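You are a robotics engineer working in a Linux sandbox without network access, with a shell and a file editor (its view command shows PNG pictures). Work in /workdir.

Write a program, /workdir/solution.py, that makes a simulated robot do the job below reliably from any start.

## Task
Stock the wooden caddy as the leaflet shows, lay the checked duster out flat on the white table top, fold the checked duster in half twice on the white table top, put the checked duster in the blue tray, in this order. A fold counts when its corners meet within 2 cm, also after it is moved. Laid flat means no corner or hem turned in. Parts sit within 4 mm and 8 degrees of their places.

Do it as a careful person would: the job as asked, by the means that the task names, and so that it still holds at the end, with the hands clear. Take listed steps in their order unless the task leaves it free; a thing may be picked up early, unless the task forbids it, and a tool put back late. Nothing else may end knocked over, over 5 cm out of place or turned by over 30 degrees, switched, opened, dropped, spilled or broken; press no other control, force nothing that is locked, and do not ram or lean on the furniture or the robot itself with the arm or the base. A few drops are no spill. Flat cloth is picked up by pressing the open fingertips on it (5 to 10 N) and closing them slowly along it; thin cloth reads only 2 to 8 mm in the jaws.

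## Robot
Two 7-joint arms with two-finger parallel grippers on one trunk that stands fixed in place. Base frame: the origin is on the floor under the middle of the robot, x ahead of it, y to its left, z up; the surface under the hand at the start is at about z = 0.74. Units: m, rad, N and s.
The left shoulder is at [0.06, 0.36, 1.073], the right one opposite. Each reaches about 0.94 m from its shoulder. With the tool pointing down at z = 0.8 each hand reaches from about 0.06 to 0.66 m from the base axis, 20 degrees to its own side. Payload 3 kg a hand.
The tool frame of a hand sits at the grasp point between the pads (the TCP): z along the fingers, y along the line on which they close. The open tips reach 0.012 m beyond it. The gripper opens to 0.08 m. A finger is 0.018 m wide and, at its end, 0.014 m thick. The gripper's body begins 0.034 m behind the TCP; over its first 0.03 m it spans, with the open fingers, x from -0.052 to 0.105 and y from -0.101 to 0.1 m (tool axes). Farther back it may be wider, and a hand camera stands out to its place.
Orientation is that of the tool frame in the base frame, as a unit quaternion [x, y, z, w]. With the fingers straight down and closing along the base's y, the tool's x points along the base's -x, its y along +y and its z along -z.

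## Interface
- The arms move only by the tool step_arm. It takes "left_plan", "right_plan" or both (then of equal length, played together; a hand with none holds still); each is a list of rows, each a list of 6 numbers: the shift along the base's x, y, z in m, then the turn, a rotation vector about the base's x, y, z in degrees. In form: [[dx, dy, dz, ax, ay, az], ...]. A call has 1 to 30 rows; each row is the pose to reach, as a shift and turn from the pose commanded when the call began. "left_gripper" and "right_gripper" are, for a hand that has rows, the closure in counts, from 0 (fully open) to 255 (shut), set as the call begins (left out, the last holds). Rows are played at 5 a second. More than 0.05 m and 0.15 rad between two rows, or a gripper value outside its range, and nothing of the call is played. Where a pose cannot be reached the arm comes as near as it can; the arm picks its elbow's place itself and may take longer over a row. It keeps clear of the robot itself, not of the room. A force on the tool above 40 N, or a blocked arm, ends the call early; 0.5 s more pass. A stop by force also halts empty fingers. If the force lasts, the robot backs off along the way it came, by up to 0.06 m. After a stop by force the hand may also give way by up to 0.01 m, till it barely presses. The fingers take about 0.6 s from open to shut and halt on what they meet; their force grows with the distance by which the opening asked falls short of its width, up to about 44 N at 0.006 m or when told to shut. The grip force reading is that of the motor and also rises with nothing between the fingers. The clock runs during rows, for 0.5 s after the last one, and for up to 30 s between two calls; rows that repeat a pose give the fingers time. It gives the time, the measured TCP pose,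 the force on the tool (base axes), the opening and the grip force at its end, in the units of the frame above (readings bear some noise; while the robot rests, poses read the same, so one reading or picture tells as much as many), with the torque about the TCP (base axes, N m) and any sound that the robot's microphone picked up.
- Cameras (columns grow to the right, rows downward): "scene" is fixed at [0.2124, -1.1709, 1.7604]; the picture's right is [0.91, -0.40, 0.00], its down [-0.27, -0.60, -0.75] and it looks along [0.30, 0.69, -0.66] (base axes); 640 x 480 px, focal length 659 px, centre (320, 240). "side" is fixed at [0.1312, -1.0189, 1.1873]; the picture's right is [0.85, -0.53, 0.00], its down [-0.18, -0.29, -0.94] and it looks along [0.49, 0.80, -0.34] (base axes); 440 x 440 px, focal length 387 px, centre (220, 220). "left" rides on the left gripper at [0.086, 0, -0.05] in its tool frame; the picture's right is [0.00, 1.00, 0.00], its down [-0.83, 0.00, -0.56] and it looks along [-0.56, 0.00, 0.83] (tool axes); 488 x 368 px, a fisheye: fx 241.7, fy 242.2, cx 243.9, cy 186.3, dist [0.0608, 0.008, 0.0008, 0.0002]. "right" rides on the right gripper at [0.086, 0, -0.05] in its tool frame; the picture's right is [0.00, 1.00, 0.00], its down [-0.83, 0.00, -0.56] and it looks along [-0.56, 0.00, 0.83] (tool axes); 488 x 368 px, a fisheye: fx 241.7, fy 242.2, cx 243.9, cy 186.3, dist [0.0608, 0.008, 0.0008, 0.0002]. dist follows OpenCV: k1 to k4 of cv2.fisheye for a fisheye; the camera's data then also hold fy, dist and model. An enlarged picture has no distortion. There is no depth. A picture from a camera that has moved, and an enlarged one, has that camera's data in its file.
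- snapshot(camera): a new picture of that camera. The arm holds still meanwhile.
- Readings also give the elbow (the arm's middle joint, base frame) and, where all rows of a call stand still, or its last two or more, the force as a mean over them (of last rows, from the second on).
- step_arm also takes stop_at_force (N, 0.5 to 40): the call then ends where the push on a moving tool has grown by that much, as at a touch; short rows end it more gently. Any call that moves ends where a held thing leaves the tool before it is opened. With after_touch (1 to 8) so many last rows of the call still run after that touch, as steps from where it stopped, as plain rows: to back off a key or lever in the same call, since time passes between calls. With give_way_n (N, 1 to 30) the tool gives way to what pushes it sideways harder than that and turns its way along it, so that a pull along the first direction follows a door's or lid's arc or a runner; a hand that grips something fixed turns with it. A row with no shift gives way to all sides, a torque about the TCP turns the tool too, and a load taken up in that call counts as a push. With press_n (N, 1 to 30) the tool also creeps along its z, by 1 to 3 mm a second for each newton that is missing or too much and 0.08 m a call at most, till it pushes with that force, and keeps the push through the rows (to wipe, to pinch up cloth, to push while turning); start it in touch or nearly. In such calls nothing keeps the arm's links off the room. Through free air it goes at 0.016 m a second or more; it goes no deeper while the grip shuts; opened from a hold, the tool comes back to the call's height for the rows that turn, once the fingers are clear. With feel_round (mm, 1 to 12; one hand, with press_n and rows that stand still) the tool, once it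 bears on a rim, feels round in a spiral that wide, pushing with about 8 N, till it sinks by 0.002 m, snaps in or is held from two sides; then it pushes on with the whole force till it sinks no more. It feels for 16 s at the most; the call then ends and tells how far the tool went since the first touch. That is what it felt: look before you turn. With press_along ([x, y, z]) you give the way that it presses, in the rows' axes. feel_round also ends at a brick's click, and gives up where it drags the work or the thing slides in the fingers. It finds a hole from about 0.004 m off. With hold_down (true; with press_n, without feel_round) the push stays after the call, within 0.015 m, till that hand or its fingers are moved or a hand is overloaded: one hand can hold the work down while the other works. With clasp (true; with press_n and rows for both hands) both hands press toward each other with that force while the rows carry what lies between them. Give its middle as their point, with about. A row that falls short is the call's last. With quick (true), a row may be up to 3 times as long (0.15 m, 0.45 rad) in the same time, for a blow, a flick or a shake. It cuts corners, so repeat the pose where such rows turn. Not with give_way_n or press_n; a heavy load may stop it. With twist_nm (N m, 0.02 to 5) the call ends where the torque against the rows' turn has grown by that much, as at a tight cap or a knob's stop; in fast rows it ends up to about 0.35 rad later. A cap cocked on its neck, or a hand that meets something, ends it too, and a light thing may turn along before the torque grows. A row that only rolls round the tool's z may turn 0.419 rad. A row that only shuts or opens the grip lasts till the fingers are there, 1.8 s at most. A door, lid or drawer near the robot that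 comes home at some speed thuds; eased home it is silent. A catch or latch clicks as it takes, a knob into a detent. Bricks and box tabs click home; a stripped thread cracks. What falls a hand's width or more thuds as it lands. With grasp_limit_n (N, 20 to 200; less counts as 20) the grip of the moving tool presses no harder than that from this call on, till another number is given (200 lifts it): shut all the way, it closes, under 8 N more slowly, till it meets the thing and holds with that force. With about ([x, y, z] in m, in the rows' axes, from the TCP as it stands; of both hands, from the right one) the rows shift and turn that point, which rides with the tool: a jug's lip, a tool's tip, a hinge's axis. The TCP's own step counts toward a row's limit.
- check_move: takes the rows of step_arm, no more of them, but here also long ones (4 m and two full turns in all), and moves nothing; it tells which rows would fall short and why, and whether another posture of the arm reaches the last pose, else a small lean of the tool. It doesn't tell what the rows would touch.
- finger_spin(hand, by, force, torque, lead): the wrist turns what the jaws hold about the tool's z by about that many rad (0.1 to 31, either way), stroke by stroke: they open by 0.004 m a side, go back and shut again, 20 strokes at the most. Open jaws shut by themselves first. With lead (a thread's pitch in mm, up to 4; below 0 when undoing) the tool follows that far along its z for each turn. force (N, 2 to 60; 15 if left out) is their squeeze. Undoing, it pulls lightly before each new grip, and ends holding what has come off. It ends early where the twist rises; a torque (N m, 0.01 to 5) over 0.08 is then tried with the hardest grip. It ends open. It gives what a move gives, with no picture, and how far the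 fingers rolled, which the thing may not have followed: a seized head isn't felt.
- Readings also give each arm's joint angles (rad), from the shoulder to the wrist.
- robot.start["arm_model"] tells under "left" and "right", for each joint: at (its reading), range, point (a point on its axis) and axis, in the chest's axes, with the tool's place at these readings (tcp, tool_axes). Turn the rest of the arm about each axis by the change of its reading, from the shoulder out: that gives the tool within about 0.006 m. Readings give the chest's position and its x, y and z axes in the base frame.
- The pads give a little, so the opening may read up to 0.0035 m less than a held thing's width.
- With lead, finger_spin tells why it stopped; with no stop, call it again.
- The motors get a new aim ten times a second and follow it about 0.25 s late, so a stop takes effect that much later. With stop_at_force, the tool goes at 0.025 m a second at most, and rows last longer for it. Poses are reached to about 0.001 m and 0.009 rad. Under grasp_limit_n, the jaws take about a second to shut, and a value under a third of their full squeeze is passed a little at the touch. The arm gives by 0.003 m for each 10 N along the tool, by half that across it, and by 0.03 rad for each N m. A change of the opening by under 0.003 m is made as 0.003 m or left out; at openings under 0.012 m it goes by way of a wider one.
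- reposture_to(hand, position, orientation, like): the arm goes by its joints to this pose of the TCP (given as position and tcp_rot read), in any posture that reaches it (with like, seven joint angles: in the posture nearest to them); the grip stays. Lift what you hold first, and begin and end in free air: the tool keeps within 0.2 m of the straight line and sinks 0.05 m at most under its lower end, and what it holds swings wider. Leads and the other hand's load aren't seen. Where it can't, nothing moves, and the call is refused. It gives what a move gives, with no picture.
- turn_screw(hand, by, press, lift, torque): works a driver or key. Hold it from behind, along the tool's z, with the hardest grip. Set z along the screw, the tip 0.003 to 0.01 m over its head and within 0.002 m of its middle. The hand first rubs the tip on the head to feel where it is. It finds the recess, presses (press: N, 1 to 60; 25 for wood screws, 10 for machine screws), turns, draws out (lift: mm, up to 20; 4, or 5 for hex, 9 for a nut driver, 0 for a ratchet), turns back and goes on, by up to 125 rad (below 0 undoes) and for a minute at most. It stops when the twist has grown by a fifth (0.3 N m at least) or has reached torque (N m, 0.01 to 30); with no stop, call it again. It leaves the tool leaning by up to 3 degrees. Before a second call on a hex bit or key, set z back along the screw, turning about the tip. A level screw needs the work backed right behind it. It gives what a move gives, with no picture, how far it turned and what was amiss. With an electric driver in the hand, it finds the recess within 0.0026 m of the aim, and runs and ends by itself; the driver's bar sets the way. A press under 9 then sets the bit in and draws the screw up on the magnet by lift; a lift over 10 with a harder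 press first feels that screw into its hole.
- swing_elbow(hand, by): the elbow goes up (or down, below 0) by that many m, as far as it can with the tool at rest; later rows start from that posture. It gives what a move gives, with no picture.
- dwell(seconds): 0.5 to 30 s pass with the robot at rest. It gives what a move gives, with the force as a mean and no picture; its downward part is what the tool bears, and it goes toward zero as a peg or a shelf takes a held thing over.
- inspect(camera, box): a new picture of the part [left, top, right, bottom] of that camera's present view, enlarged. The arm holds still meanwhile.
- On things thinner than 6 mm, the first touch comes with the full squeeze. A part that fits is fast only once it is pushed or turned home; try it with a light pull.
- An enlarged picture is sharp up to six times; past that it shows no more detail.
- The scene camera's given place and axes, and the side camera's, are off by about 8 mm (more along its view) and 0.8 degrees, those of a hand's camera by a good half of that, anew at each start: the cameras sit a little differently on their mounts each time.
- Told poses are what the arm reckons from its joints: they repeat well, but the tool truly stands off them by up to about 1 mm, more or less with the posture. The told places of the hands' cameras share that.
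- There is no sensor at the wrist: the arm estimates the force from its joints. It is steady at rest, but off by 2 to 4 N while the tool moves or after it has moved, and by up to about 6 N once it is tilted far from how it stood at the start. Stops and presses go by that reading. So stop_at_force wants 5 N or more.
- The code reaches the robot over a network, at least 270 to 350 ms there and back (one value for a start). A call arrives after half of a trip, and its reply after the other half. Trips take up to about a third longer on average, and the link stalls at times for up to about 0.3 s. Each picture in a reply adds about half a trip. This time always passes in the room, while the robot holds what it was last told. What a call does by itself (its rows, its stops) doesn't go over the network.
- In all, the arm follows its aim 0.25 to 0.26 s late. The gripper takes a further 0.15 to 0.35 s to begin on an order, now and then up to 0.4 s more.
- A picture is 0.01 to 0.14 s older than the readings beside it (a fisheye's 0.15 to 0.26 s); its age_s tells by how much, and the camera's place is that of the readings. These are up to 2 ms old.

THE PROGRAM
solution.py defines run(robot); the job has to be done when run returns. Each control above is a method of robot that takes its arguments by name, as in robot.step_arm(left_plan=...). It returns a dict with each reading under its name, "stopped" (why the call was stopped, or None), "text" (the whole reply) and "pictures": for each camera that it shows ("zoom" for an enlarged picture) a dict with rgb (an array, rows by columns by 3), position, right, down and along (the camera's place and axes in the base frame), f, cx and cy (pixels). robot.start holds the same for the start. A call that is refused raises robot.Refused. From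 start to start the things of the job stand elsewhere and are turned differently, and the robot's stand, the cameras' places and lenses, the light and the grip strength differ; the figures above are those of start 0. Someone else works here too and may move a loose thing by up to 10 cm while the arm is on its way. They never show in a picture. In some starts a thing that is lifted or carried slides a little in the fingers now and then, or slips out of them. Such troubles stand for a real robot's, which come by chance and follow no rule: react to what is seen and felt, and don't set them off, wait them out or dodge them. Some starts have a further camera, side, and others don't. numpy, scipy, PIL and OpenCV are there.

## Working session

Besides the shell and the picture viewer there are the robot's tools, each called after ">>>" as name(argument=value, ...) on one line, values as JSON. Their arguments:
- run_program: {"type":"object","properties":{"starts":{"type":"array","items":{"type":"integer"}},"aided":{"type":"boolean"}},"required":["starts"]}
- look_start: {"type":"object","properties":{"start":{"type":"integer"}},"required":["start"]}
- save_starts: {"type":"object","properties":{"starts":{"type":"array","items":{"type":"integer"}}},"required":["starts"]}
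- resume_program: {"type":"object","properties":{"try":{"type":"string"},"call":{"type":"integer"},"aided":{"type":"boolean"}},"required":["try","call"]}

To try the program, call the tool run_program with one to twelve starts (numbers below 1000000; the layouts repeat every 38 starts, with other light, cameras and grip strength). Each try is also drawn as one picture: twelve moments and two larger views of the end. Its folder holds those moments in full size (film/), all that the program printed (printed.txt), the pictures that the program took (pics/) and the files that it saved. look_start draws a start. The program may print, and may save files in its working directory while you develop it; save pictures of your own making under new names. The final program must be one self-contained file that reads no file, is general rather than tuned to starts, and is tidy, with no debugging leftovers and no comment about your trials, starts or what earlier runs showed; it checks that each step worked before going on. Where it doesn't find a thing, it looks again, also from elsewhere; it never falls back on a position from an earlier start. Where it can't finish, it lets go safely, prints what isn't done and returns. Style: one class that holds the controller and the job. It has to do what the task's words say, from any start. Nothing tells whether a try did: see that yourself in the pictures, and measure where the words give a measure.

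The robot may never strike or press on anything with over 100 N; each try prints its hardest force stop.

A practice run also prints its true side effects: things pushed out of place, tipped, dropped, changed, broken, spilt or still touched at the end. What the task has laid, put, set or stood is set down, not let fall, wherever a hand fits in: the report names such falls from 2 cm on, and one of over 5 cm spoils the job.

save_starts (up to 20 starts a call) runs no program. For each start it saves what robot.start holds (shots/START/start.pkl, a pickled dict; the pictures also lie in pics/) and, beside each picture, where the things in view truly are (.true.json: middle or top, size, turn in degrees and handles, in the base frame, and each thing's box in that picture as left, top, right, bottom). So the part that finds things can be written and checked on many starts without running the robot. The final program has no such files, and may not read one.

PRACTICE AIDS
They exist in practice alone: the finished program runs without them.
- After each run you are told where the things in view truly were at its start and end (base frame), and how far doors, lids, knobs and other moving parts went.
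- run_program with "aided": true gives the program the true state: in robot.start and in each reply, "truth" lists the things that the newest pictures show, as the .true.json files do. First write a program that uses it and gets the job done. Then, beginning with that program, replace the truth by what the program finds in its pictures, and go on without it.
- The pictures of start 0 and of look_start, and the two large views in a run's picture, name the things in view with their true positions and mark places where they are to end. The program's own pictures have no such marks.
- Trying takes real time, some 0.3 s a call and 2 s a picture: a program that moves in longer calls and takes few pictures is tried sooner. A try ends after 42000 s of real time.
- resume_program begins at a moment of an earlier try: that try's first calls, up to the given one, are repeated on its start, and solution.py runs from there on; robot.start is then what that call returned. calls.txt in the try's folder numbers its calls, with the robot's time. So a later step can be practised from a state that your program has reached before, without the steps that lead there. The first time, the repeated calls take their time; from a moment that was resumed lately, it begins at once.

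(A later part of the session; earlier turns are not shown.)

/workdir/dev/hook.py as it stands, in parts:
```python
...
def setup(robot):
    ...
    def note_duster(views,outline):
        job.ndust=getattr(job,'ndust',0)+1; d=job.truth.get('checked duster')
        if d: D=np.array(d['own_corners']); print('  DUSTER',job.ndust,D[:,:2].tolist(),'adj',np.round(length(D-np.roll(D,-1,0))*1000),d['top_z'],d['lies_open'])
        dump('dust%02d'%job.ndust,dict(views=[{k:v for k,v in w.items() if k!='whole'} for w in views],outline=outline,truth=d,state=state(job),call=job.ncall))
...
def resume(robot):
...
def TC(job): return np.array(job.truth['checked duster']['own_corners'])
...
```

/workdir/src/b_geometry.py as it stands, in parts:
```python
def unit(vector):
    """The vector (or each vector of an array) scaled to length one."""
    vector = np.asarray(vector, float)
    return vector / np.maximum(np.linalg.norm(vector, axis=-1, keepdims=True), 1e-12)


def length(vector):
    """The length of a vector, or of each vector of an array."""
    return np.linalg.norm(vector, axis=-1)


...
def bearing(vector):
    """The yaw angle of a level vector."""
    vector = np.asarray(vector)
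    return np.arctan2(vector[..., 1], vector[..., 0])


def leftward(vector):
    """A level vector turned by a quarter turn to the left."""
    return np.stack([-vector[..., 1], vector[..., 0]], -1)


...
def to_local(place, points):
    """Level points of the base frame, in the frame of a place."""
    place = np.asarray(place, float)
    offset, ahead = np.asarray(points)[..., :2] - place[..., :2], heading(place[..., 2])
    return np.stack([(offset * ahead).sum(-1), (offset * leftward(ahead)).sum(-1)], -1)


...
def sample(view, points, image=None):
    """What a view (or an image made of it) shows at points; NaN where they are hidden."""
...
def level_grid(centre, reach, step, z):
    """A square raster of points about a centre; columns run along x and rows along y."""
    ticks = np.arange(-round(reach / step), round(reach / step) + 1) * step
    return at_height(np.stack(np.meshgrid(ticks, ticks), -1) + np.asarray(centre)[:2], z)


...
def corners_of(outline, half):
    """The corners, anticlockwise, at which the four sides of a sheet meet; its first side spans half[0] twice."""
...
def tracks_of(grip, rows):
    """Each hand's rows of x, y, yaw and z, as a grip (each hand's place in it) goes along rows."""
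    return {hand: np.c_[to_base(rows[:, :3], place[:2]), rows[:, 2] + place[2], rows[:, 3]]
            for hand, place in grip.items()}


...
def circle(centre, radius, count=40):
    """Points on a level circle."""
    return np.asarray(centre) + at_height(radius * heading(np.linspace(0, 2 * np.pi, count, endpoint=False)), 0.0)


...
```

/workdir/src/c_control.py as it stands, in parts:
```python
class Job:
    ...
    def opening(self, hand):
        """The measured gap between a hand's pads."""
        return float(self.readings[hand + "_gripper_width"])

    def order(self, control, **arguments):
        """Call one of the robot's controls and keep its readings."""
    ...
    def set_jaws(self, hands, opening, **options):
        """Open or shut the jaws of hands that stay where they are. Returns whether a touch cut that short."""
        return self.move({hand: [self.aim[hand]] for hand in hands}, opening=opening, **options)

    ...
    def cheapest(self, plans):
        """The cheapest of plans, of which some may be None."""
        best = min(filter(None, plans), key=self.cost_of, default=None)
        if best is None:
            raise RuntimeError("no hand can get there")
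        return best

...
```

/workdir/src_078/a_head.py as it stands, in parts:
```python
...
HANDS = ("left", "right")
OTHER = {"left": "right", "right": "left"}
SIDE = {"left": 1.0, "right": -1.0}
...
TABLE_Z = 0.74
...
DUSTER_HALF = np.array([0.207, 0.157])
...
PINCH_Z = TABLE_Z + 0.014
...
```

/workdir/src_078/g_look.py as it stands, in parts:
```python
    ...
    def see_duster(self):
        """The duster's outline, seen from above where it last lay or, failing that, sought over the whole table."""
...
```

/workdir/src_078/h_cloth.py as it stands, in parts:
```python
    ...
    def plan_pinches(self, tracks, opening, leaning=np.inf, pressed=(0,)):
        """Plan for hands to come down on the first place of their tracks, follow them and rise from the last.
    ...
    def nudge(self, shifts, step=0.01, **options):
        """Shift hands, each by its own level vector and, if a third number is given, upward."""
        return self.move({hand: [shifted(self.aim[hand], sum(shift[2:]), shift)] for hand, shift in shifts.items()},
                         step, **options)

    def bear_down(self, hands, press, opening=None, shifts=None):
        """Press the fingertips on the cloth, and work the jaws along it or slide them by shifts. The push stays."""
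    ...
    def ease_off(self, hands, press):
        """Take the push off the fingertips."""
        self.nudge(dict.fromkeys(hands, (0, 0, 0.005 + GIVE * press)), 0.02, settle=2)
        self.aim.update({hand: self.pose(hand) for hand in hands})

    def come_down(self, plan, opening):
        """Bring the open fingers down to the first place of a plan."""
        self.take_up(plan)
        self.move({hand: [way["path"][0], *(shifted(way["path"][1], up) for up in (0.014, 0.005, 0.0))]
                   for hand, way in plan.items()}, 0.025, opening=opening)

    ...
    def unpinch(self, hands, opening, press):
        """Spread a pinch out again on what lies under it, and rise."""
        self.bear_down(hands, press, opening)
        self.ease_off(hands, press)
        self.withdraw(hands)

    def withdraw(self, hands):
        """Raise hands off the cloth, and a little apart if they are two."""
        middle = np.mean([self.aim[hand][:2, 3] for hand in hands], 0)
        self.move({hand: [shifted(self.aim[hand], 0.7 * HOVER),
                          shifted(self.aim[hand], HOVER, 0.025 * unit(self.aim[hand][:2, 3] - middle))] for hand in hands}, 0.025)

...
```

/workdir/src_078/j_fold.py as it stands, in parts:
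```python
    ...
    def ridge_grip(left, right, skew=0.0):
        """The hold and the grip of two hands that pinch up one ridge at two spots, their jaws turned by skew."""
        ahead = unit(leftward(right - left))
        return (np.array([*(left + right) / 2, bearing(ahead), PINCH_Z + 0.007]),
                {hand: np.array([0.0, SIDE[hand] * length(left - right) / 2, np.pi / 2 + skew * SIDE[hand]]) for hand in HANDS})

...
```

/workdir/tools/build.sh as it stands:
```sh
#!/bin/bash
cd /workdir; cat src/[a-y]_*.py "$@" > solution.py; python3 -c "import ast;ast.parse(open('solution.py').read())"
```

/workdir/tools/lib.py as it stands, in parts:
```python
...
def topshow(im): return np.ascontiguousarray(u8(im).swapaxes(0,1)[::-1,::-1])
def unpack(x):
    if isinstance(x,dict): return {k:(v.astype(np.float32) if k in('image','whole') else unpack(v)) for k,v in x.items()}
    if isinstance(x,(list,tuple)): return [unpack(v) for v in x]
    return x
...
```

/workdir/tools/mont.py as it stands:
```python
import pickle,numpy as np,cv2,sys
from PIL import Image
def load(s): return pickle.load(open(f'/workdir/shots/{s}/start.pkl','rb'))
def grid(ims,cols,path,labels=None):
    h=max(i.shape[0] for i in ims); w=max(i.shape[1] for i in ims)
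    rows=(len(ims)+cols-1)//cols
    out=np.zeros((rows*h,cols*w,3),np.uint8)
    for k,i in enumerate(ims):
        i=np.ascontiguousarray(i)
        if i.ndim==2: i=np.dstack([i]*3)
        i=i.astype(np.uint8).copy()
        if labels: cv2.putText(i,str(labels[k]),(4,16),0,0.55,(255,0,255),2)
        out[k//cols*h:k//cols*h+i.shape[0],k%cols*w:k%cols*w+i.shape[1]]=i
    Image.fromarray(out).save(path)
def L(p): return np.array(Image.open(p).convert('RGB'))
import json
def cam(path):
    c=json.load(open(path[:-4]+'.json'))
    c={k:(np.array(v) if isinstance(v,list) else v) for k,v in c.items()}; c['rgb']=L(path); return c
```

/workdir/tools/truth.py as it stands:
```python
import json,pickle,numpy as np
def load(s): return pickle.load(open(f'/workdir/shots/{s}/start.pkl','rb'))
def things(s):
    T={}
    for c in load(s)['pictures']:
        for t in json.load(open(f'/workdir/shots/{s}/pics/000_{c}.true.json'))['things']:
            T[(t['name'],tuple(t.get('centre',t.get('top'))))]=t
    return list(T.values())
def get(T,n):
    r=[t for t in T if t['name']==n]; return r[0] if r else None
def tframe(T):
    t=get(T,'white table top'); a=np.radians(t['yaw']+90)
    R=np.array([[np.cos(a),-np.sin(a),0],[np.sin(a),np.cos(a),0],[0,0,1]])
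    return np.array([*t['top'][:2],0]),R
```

View /workdir/view/a.png

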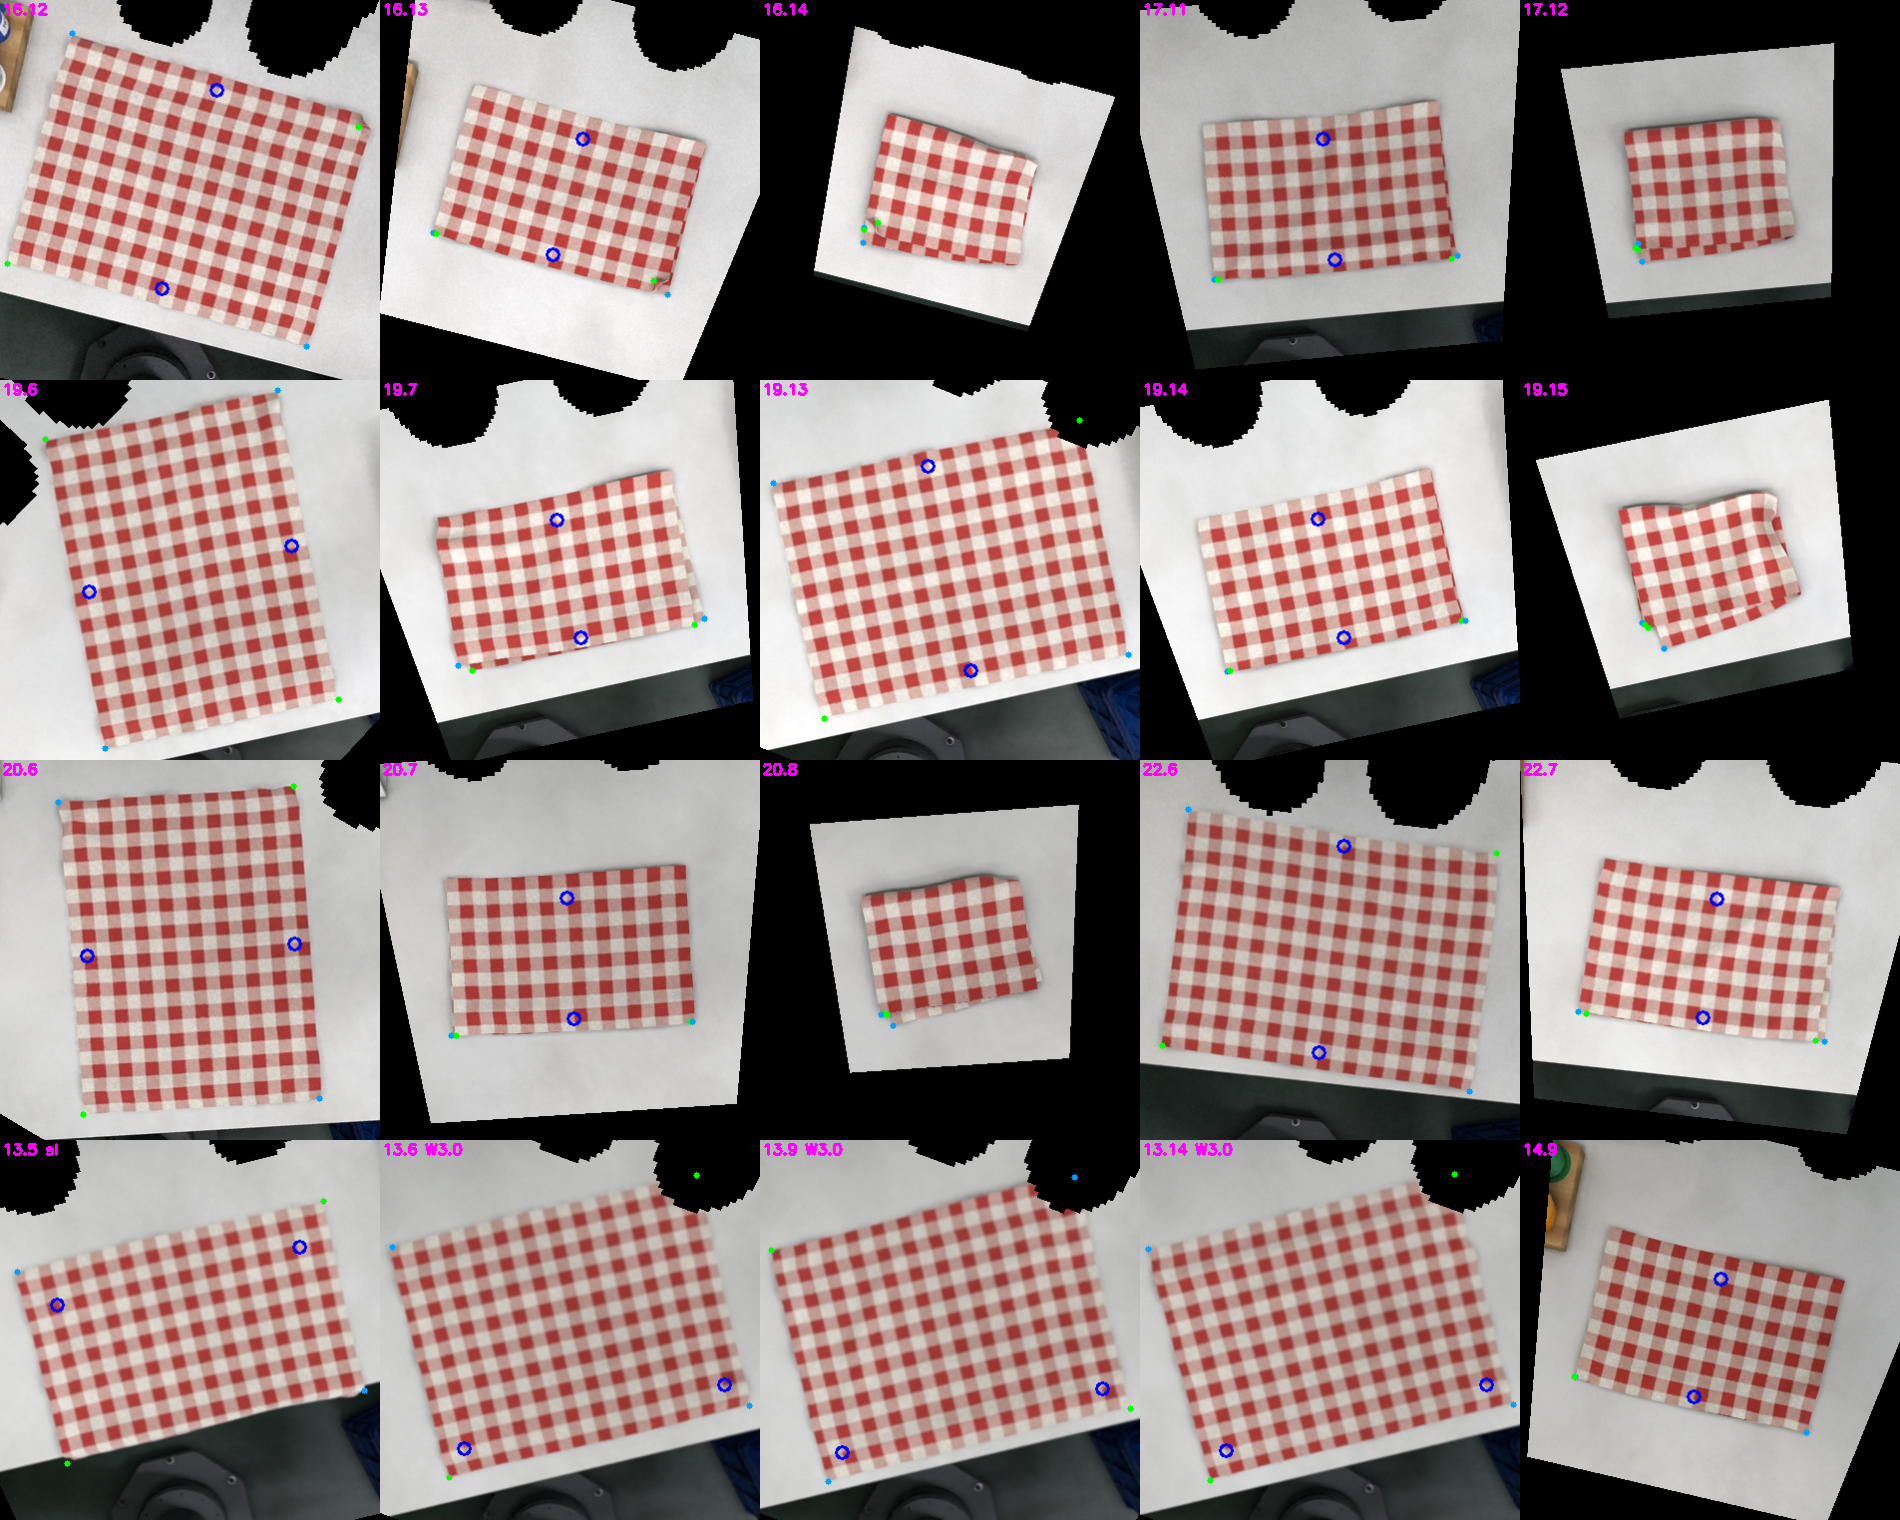

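```bash
cd /workdir && cat dev/d2.py dev/d3.py tools/states.py; grep -h 'FOLD\|TRIAL\|  T' runs/076_*/log.txt runs/077_*/log.txt | cut -c1-200 | head -60; ls runs | tail -22 | tr '\n' ' '
```

```text
def quad(job):
    C=ACW(job); return np.roll(C,-np.argmin(C[:,0]-C[:,1]),0)   # near left, near right, far right, far left
def stretch(job):
    C=quad(job); l,r=(C[0]+C[3])/2,(C[1]+C[2])/2; u=unit(l-r); lack=0.414-length(l-r)
    T={h:np.array([[*(p-s*0.05*u),bearing(u),PINCH_Z+0.008]]) for h,p,s in zip(HANDS,(l,r),(1,-1))}
    plan=job.plan_pinches(T,0.08); job.come_down(plan,0.08)
    fw=heading(job.table[2])*(0.03+0.157-TABLE_HALF[0]-to_local(job.table,C.mean(0))[0])
    job.bear_down(plan,7,shifts={h:SIDE[h]*u*(lack/2+0.012)+fw for h in HANDS}); job.ease_off(plan,7); job.withdraw(plan)
def peek(job):
    job.order('inspect',camera='right',box=[174,178,314,318]); C=quad(job); P=np.array(sorted([job.pose(h)[:2,3].tolist() for h in HANDS])); n=leftward(unit(P[1]-P[0]))
    return np.array([(C[0]+C[1]-2*P[0])@n,(C[2]+C[3]-2*P[1])@n])*1000
def trial(job,span,press,off):
    peek(job); C=quad(job); near,far=(C[0]+C[1])/2,(C[2]+C[3])/2; u=unit(far-near); n=leftward(u)
    spots=[near+0.022*u+off*n,far-0.022*u+off*n]; plans=[]
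    for w in (1,-1):
        hold,grip=job.ridge_grip(*spots[::w]); plans.append(job.plan_pinches(tracks_of(grip,np.array([hold,hold+[0,0,0,0.085]])),span))
    plan=job.cheapest(plans); job.come_down(plan,span); job.bear_down(plan,press,0.0); job.ease_off(plan,press); p=peek(job); w=[job.opening(h) for h in HANDS]
    job.follow(plan,2,3,0.02); t=peek(job)
    print('  TENT s%d p%d off%d'%(span*1000,press,off*1000),'len',np.round(length(C-np.roll(C,-1,0))*1000),'pinch',np.round(p+2000*off),'tent',np.round(t+2000*off),w)
    job.follow(plan,1,2,0.02); job.let_go(plan,0.03); peek(job); stretch(job)
def run(robot):
    job=resume(robot)
    try:
        job.see_duster(); stretch(job)
        for span,press,off in ((0.04,8,0),(0.04,8,0.004),(0.04,8,0.02),(0.04,8,-0.024),(0.03,8,0.036),(0.03,8,-0.04),(0.06,10,0.0),(0.06,10,0.028),(0.04,14,-0.012),(0.04,14,0.012),(0.078,14,-0.03)):
            trial(job,span,press,off)
        job.see_duster()
    except Exception: traceback.print_exc(file=sys.stdout)
def stretch(job,C):
    l,r=(C[0]+C[3])/2,(C[1]+C[2])/2; u=unit(l-r); lack=0.314-length(l-r)
    T={h:np.array([[*(p-s*0.04*u),bearing(u),PINCH_Z+0.008]]) for h,p,s in zip(HANDS,(l,r),(1,-1))}
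    plan=job.plan_pinches(T,0.08); job.come_down(plan,0.08)
    job.bear_down(plan,7,shifts={h:SIDE[h]*u*(lack/2+0.008) for h in HANDS}); job.ease_off(plan,7); job.withdraw(plan)
def quad(job):
    C=corners_of(job.see_duster(),np.array([0.157,0.1035])); return np.roll(C,-np.argmin(C[:,0]-C[:,1]),0)
def peek(job,P=None):
    job.order('inspect',camera='left',box=[174,178,314,318]); D=TC(job); P=np.array(sorted([job.pose(h)[:2,3].tolist() for h in HANDS])) if P is None else P
    X=to_local([*P[0],bearing(P[1]-P[0])],D)*1000; pairs=[(i,(i+1)%4) for i in range(4) if X[i,1]*X[(i+1)%4,1]<0]
    return ' '.join('[w%d m%d l%d]'%(abs(X[i,1]-X[j,1]),X[i,1]+X[j,1],(X[i,0]-X[j,0])*np.sign(X[i,1])) for i,j in pairs)
def trial(job,span,press,ins=(0.015,0.036)):
    C=quad(job); near,far=(C[0]+C[1])/2,(C[2]+C[3])/2; u=unit(far-near); n=leftward(u)
    spots=[near+ins[0]*u,far-ins[1]*u]; plans=[]; s=peek(job,np.array(spots))
    for w in (1,-1):
        hold,grip=job.ridge_grip(*spots[::w]); plans.append(job.plan_pinches(tracks_of(grip,np.array([hold,hold+[0,0,0,0.045]])),span))
    plan=job.cheapest(plans); job.come_down(plan,span); job.bear_down(plan,press,0.0); job.ease_off(plan,press)
    job.follow(plan,2,3,0.02); t=peek(job); w=[job.opening(h) for h in HANDS]; job.order('inspect',camera='right',box=[174,178,314,318])
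    print('  TENT s%d p%d'%(span*1000,press),'start',s,'tent',t,w,'l near' if job.pose('left')[0,3]<job.pose('right')[0,3] else 'r near')
    job.follow(plan,1,2,0.02); job.let_go(plan,0.03); k=(span/2+0.022)*n; stretch(job,C+[-k,k,k,-k])
def run(robot):
    job=resume(robot)
    try:
        C=corners_of(job.see_duster(),DUSTER_HALF); job.span,job.press=0.04,8
        C=job.fold(C, DUSTER_HALF[::-1] / [1, 2], (0.022, 0.022), 0.0)
        for span,press in ((0.072,16),(0.072,10),(0.05,18),(0.04,18),(0.04,10)):
            trial(job,span,press)
        job.see_duster()
    except Exception: traceback.print_exc(file=sys.stdout)
# usage: states.py runs/xxx[:pklname][@call] ...  -> dev/states.py
import re,base64
exec(open('/workdir/tools/lib.py').read())
S={}
for a in sys.argv[1:]:
    a,_,n=a.partition('@'); a,_,name=a.partition(':'); log=open(a+'/log.txt').read()
    d=pickle.load(open(a+'/%s.pkl'%(name or 'state'),'rb'))
    if 'call' in d: n,d=d['call'],d['state']
    if name=='stocked': n=re.findall(r'STAGE stocked (\d+)',log)[0]
    if n: log=log[:log.find('\n#%d '%(int(n)+1))]; print(a,'call',n)
    key=sum((eval((re.findall(' %s n\\d+ p(\\[.*?\\])'%h,log) or ['[0,0,0]'])[-1]) for h in 'lr'),[])
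    S[tuple(key)]=d
open('/workdir/dev/states.py','w').write('STATES=%r\n'%base64.b64encode(pickle.dumps(S)))
  TENT s40 p8 off0 len [413. 311. 408. 312.] pinch [-0.  1.] tent [-1. -4.] [0.0026, 0.0026]
  TENT s40 p8 off4 len [413. 313. 407. 314.] pinch [3. 3.] tent [9. 5.] [0.0022, 0.0022]
  TENT s40 p8 off20 len [412. 312. 408. 312.] pinch [2. 3.] tent [9. 8.] [0.0026, 0.003]
  TENT s40 p8 off-24 len [415. 312. 403. 313.] pinch [3. 6.] tent [16. 15.] [0.0026, 0.003]
  TENT s30 p8 off36 len [412. 312. 408. 312.] pinch [11.  8.] tent [ 9. -3.] [0.0022, 0.0022]
  TENT s30 p8 off-40 len [407. 313. 405. 314.] pinch [ 3. -1.] tent [17. -9.] [0.0026, 0.0019]
  TENT s60 p10 off0 len [392. 314. 403. 315.] pinch [-19.   2.] tent [-20.   7.] [0.0026, 0.0033]
  TENT s60 p10 off28 len [412. 312. 407. 303.] pinch [-8. -2.] tent [-5. -6.] [0.0037, 0.0033]
  TENT s40 p14 off-12 len [410. 312. 406. 313.] pinch [-5.  6.] tent [7. 8.] [0.003, 0.003]
  TENT s40 p14 off12 len [411. 312. 407. 313.] pinch [-6.  4.] tent [-5. -7.] [0.0026, 0.0022]
  TENT s78 p14 off-30 len [411. 311. 407. 314.] pinch [-6. -0.] tent [2. 3.] [0.003, 0.0026]
  FOLD s40 p8 | s 3,-4 2,-6 | p 1,-5 3,-5 w3,3 | h 1,0 1,-2 | l 1,-3 2,-2 | e -1,-3 1,-2 max 317
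  TENT s72 p16 start [w313 m4 l0] [w314 m-1 l0] tent [w222 m14 l4] [w213 m4 l4] [0.0048, 0.0037] l near
  TENT s72 p10 start [w315 m3 l-4] [w311 m-4 l-5] tent [w217 m11 l-1] [w212 m2 l0] [0.0037, 0.0041] l near
  TENT s50 p18 start [w315 m4 l-4] [w312 m-2 l-4] tent [w255 m6 l11] [w251 m-1 l8] [0.003, 0.0026] l near
  TENT s40 p18 start [w312 m-2 l-13] [w309 m0 l-10] tent [w243 m1 l-5] [w239 m4 l0] [0.0041, 0.003] l near
  TENT s40 p10 start [w314 m0 l-13] [w309 m0 l-8] tent [w243 m1 l-5] [w238 m4 l-2] [0.0037, 0.0033] l near
074_start3 074_start4 074_start5 074_start6 074_start7 074_start8 074_start9 075_start3 076_start3 077_start3 078_start12 078_start13 078_start14 078_start15 078_start16 078_start17 078_start18 078_start19 078_start20 078_start21 078_start22 078_start23 
```

```bash
cd /workdir && python3 tools/states.py runs/078_start14:dust09 runs/078_start19:dust14 runs/078_start20:dust07 runs/078_start14:dust08 && cat > dev/d4.py <<'E'
def stretch(job,C):
    l,r=(C[0]+C[3])/2,(C[1]+C[2])/2; u=unit(l-r); v=unit(C[0]-C[3])*0.04
    T={h:np.array([[*(p+v-s*0.045*u),bearing(u),PINCH_Z+0.008]]) for h,p,s in zip(HANDS,(l,r),(1,-1))}
    plan=job.plan_pinches(T,0.08,pressed=()); job.come_down(plan,0.08)
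    job.bear_down(plan,7,shifts={h:SIDE[h]*u*0.02 for h in HANDS}); job.ease_off(plan,7); job.withdraw(plan)
def quad(job):
    C=corners_of(job.see_duster(),np.array([0.157,0.1035])); return np.roll(C,-np.argmin(C[:,0]-C[:,1]),0)
def peek(job,P,h):
    job.order('inspect',camera=h,box=[144,60,344,260]); return to_local([*P[0],bearing(P[1]-P[0])],TC(job))*1000
def trial(job,span,press,steps=1,ins=(0.015,0.036)):
    C=quad(job); D=TC(job)
    if sorted(length(D-np.roll(D,1,0)))[2]<0.305: stretch(job,C); C=quad(job)
    near,far=(C[0]+C[1])/2,(C[2]+C[3])/2; u=unit(far-near); n=leftward(u)
    spots=np.array([near+ins[0]*u,far-ins[1]*u]); plans=[]; X0=to_local([*spots[0],bearing(u)],TC(job))*1000
    pairs=[sorted((i,(i+1)%4),key=lambda k:X0[k,1]) for i in range(4) if X0[i,1]*X0[(i+1)%4,1]<0]; pairs.sort(key=lambda p:-TC(job)[p,2].sum())
    show=lambda X:' '.join('%s %d,%d'%(n,X[i,1]-X0[i,1],X0[j,1]-X[j,1]) for n,(i,j) in zip('TB',pairs))
    for w in (1,-1):
        hold,grip=job.ridge_grip(*spots[::w]); plans.append(job.plan_pinches(tracks_of(grip,np.array([hold,hold+[0,0,0,0.045]])),span))
    plan=job.cheapest(plans); h=min(HANDS,key=lambda h:plan[h]['path'][1][0,3]); job.come_down(plan,span)
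    push={"press_n": press, "press_along": [0, 0, -1]}; job.nudge(dict.fromkeys(plan, (0, 0)), settle=4, **push)
    for o in np.linspace(span,0,steps+1)[1:]:
        if not 0<o<0.012: job.set_jaws(plan,o,grasp_limit_n=200,**push)
    job.ease_off(plan,press); p=peek(job,spots,h); w=[job.opening(k) for k in (h,OTHER[h])]
    print('  TENT s%d p%d n%d i%d'%(span*1000,press,steps,ins[0]*1000),'start',[(round(X0[i,1]),round(X0[j,1])) for i,j in pairs],'pinch',show(p),w)
    job.unpinch(plan,span,press)
def run(robot):
    job=resume(robot)
    try:
        for a in ((0.04,25),(0.048,5),(0.048,12,5),(0.08,6),(0.08,12),(0.08,25),(0.08,12,8),(0.048,25),(0.048,12,1,(0.006,0.036)),(0.048,12,1,(0.028,0.022)),(0.04,12),(0.08,12,1,(0.006,0.036))):
            trial(job,*a)
        job.see_duster()
    except Exception: traceback.print_exc(file=sys.stdout)
E
tools/build.sh dev/hook.py dev/states.py dev/d4.py
```

```text
runs/078_start14 call 348
runs/078_start19 call 481
runs/078_start20 call 377
runs/078_start14 call 326
```

>>> resume_program(try="078_start14", call=348, aided=true)

```text
start 14: the program ran to its end; ended at 1141 s after 194 calls; force stops 0; side effects: none; picture: runs/079_start14/film.png
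truly, at the start (base frame, m): wooden caddy middle [0.781, 0.224, 0.78], turned -101.0 degrees; white sleeving spool middle [0.574, 0.294, 0.762], turned -117.0 degrees; red sleeving spool middle [0.468, 0.152, 0.762], turned 75.0 degrees; yellow sleeving spool middle [0.578, 0.055, 0.762], turned 77.0 degrees; green sleeving spool middle [0.53, 0.412, 0.762], turned -64.0 degrees; blue terminal pot middle [0.558, 0.143, 0.764], turned -159.0 degrees; red terminal pot middle [0.531, -0.019, 0.764], turned -60.0 degrees; yellow terminal pot middle [0.878, 0.414, 0.764], turned -123.0 degrees; amber tape roll middle [0.605, 0.484, 0.749], turned 124.0 degrees; amber tape roll middle [0.661, 0.338, 0.749], turned -13.0 degrees; amber tape roll middle [0.769, 0.417, 0.749], turned 35.0 degrees; checked duster middle [0.631, -0.223, 0.764], its own corners [[0.521, -0.155, 0.747], [0.616, -0.206, 0.741], [0.76, -0.275, 0.744], [0.588, -0.316, 0.741]], 20% lying open; white table top top [0.693, -0.188, 0.74], turned -103.0 degrees; tray top [0.563, -0.63, 0.744], turned -94.0 degrees
truly, at the end (base frame, m): wooden caddy middle [0.782, 0.223, 0.78], turned -101.0 degrees; white sleeving spool middle [0.835, 0.307, 0.78], turned -118.0 degrees; red sleeving spool middle [0.823, 0.246, 0.78], turned 95.0 degrees; yellow sleeving spool middle [0.811, 0.186, 0.78], turned 167.0 degrees; green sleeving spool middle [0.799, 0.126, 0.78], turned -105.0 degrees; blue terminal pot middle [0.773, 0.319, 0.77], turned 121.0 degrees; red terminal pot middle [0.761, 0.265, 0.77], turned -131.0 degrees; yellow terminal pot middle [0.752, 0.21, 0.77], turned 157.0 degrees; amber tape roll middle [0.734, 0.143, 0.805], turned 84.0 degrees; amber tape roll middle [0.735, 0.144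, 0.767], turned -23.0 degrees; amber tape roll middle [0.735, 0.141, 0.786], turned -15.0 degrees; checked duster middle [0.595, -0.08, 0.742], its own corners [[0.533, 0.089, 0.741], [0.467, -0.215, 0.742], [0.463, -0.21, 0.747], [0.534, 0.092, 0.743]], 51% lying open; white table top top [0.693, -0.188, 0.74], turned -103.0 degrees; tray top [0.422, -0.678, 0.744], turned -103.0 degrees
```

```bash
cd /workdir; grep -v '^#\|DUSTER\|MOVED' runs/079_start14/log.txt | cut -c1-200; cat tools/zs.py
```

```text
  TENT s40 p25 n1 i15 start [(-157, 158), (-156, 157)] pinch T 15,18 B 14,18 [0.0031, 0.0048]
  TENT s48 p5 n1 i15 start [(-154, 156), (-154, 154)] pinch T 15,14 B 13,15 [0.0034, 0.0037]
  TENT s48 p12 n5 i15 start [(-155, 159), (-158, 156)] pinch T 16,16 B 17,16 [0.0037, 0.0037]
  TENT s80 p6 n1 i15 start [(-155, 157), (-157, 154)] pinch T 33,29 B 32,29 [0.0051, 0.0041]
  TENT s80 p12 n1 i15 start [(-155, 157), (-157, 155)] pinch T 32,30 B 31,30 [0.0051, 0.0044]
  TENT s80 p25 n1 i15 start [(-155, 158), (-156, 156)] pinch T 32,29 B 32,29 [0.0054, 0.0044]
  TENT s80 p12 n8 i15 start [(-155, 158), (-157, 155)] pinch T 31,29 B 31,28 [0.0065, 0.0041]
  TENT s48 p25 n1 i15 start [(-155, 157), (-157, 155)] pinch T 28,13 B 24,14 [0.0071, 0.0037]
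  TENT s48 p12 n1 i6 start [(-151, 155), (-157, 152)] pinch T 17,16 B 17,15 [0.0027, 0.0048]
  TENT s48 p12 n1 i28 start [(-150, 155), (-155, 153)] pinch T 12,16 B 13,15 [0.0031, 0.0044]
  TENT s40 p12 n1 i15 start [(-152, 157), (-156, 154)] pinch T 15,14 B 14,17 [0.0037, 0.0037]
  TENT s80 p12 n1 i6 start [(-152, 157), (-156, 152)] pinch T 29,32 B 29,30 [0.0037, 0.0041]
# zs.py size cols [skip]: all zoom pictures of the last run
exec(open('/workdir/tools/lib.py').read())
import os
r=os.environ.get('R') or sorted(glob.glob('/workdir/runs/*'))[-1]; s=int(sys.argv[1])
F=sorted(glob.glob(r+'/pics/*zoom*.png'),key=lambda f:int(f.split('/')[-1].split('_')[0]))[int(sys.argv[3]) if len(sys.argv)>3 else 0:]
montage([cv2.resize(L(f),(s,s),interpolation=cv2.INTER_AREA) for f in F],int(sys.argv[2]),'/workdir/view/a.png')
```

```bash
cd /workdir && sed -i 's/else 0:\]$/else 0::int(sys.argv[4]) if len(sys.argv)>4 else 1]/' tools/zs.py && python3 tools/zs.py 380 4 1 2
```

```text
(no output)
```

View /workdir/view/a.png

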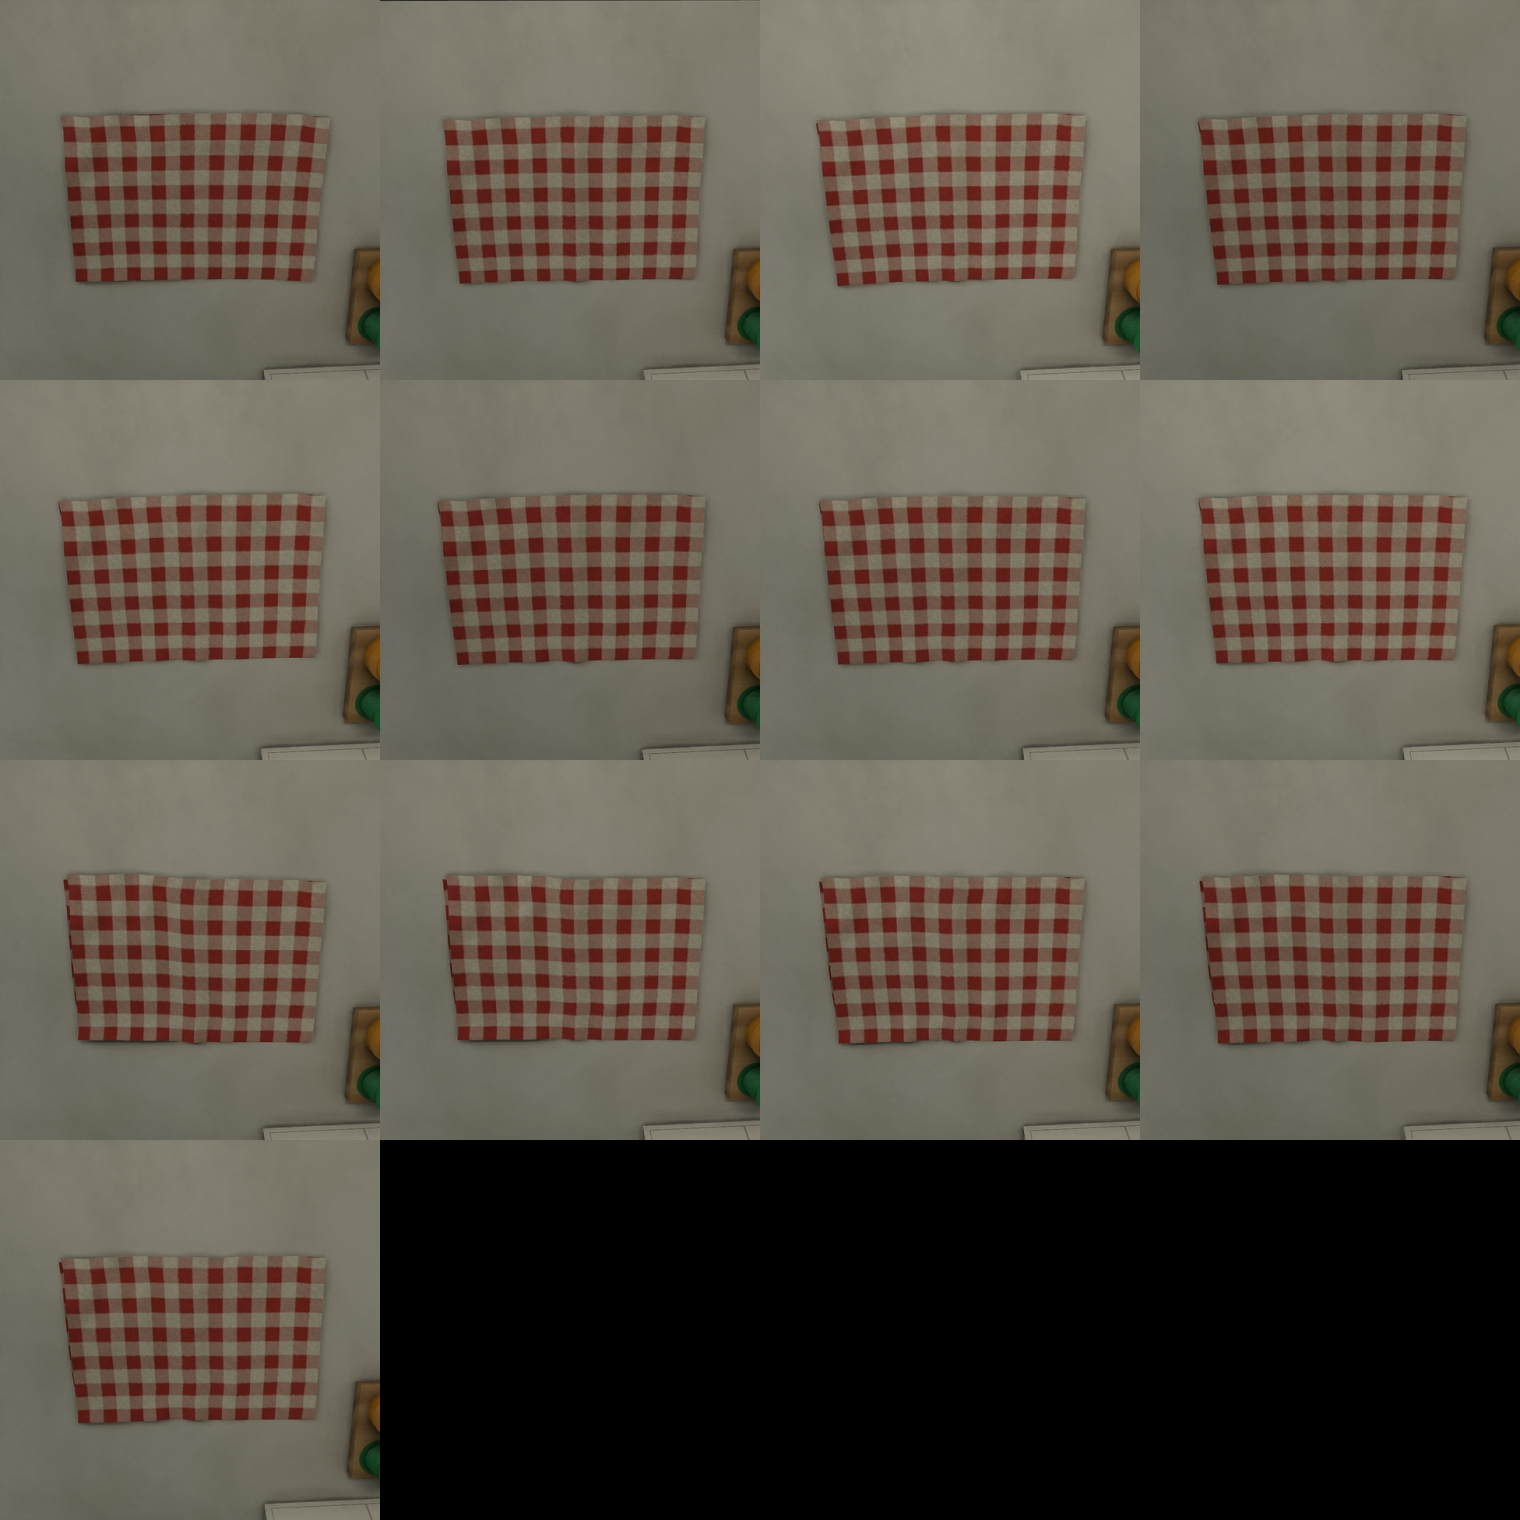

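```bash
cd /workdir && python3 tools/zs.py 360 4 2 2
```

```text
(no output)
```

View /workdir/view/a.png

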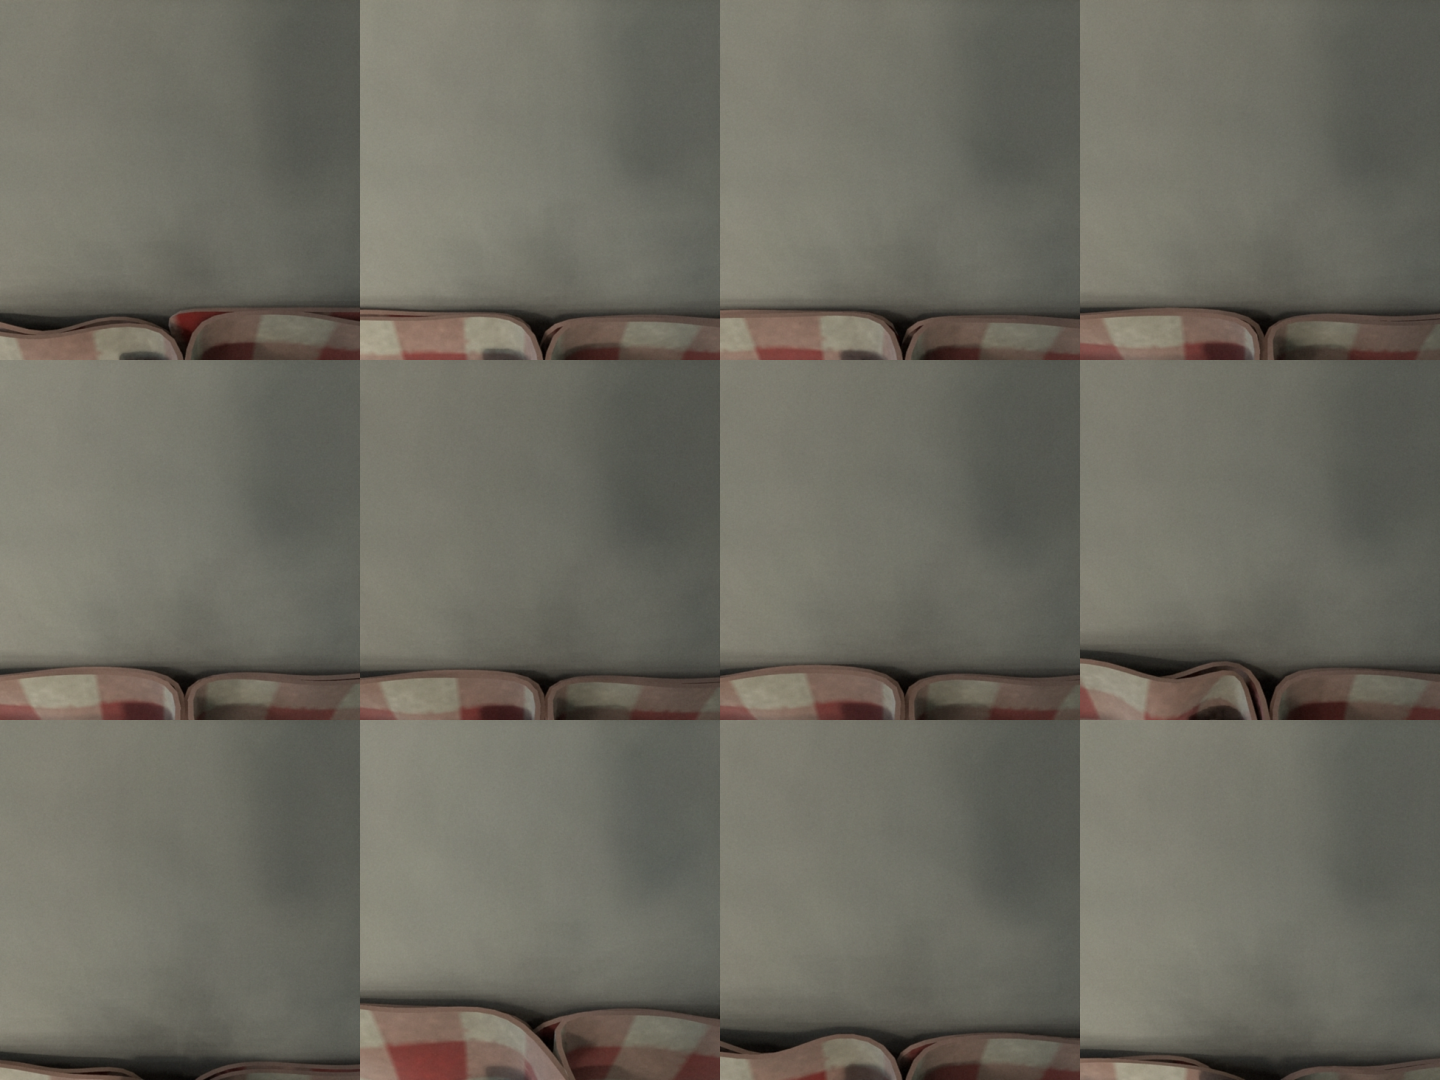

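```bash
cd /workdir && cat > tools/corn.py <<'E'
from lib import *
rows=[]
for f in sorted(sum([glob.glob('runs/%s_*/dust*.pkl'%a) for a in sys.argv[1:]],[])):
    d=pickle.load(open(f,'rb'))
    if not d['truth'] or d['truth']['lies_open']<0.96: continue
    d=unpack(d); O=d['outline']; v=d['views'][-1]
    if v['dist'] is not None: continue
    C=corners_of(O,DUSTER_HALF); D=np.array(d['truth']['own_corners'])
    for c in C: rows.append((length(O-c).min()*1000,length(D[:,:2]-c).min()*1000,f,c,O,v,D))
rows.sort(key=lambda r:-r[0]); print(len(rows),[(round(r[0]),round(r[1])) for r in rows]); ims=[]
for m,t,f,c,O,v,D in [r for r in rows if r[0]<18 and (r[0]>7.5 or r[1]>9)][:24]:
    R=0.04; st=R/125; im=topshow(sample(v,level_grid(c,R,st,TABLE_Z+0.002))*1.2); n=len(im)
    px=lambda p:np.int32(np.round((n-1)/2-(np.array(p)[...,1::-1]-c[::-1])/st))
    cv2.polylines(im,[px(O)],True,(0,0,255),1)
    for p in D: cv2.circle(im,tuple(px(p).tolist()),3,(0,255,0),-1)
    cv2.putText(im,'%s %.0f/%.0f'%(f[6:-4].replace('_start','.').replace('/dust','.'),m,t),(2,14),0,0.5,(255,0,255),2); ims.append(im)
montage(ims,6,'view/a.png')
E
python3 tools/corn.py 074 075 078
```

```text
88 [(38, 72), (20, 4), (20, 6), (19, 7), (17, 5), (17, 26), (16, 25), (14, 8), (14, 26), (13, 26), (12, 7), (11, 8), (11, 7), (10, 13), (9, 7), (9, 4), (9, 9), (9, 8), (9, 4), (8, 9), (8, 4), (8, 7), (8, 6), (8, 5), (8, 7), (8, 7), (8, 4), (8, 7), (7, 8), (7, 5), (7, 6), (7, 5), (7, 8), (7, 2), (7, 8), (7, 3), (7, 5), (7, 8), (6, 5), (6, 7), (6, 5), (6, 7), (6, 6), (6, 4), (6, 5), (6, 4), (6, 4), (6, 3), (6, 3), (6, 5), (6, 5), (6, 3), (6, 5), (6, 4), (6, 4), (6, 4), (6, 5), (6, 2), (5, 4), (5, 4), (5, 3), (5, 5), (5, 3), (5, 2), (5, 2), (5, 4), (5, 5), (5, 4), (5, 4), (5, 1), (5, 2), (4, 1), (4, 3), (4, 3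), (4, 1), (4, 2), (4, 5), (4, 5), (4, 6), (4, 3), (4, 1), (4, 3), (4, 4), (4, 5), (4, 4), (3, 7), (3, 2), (3, 7)]
```

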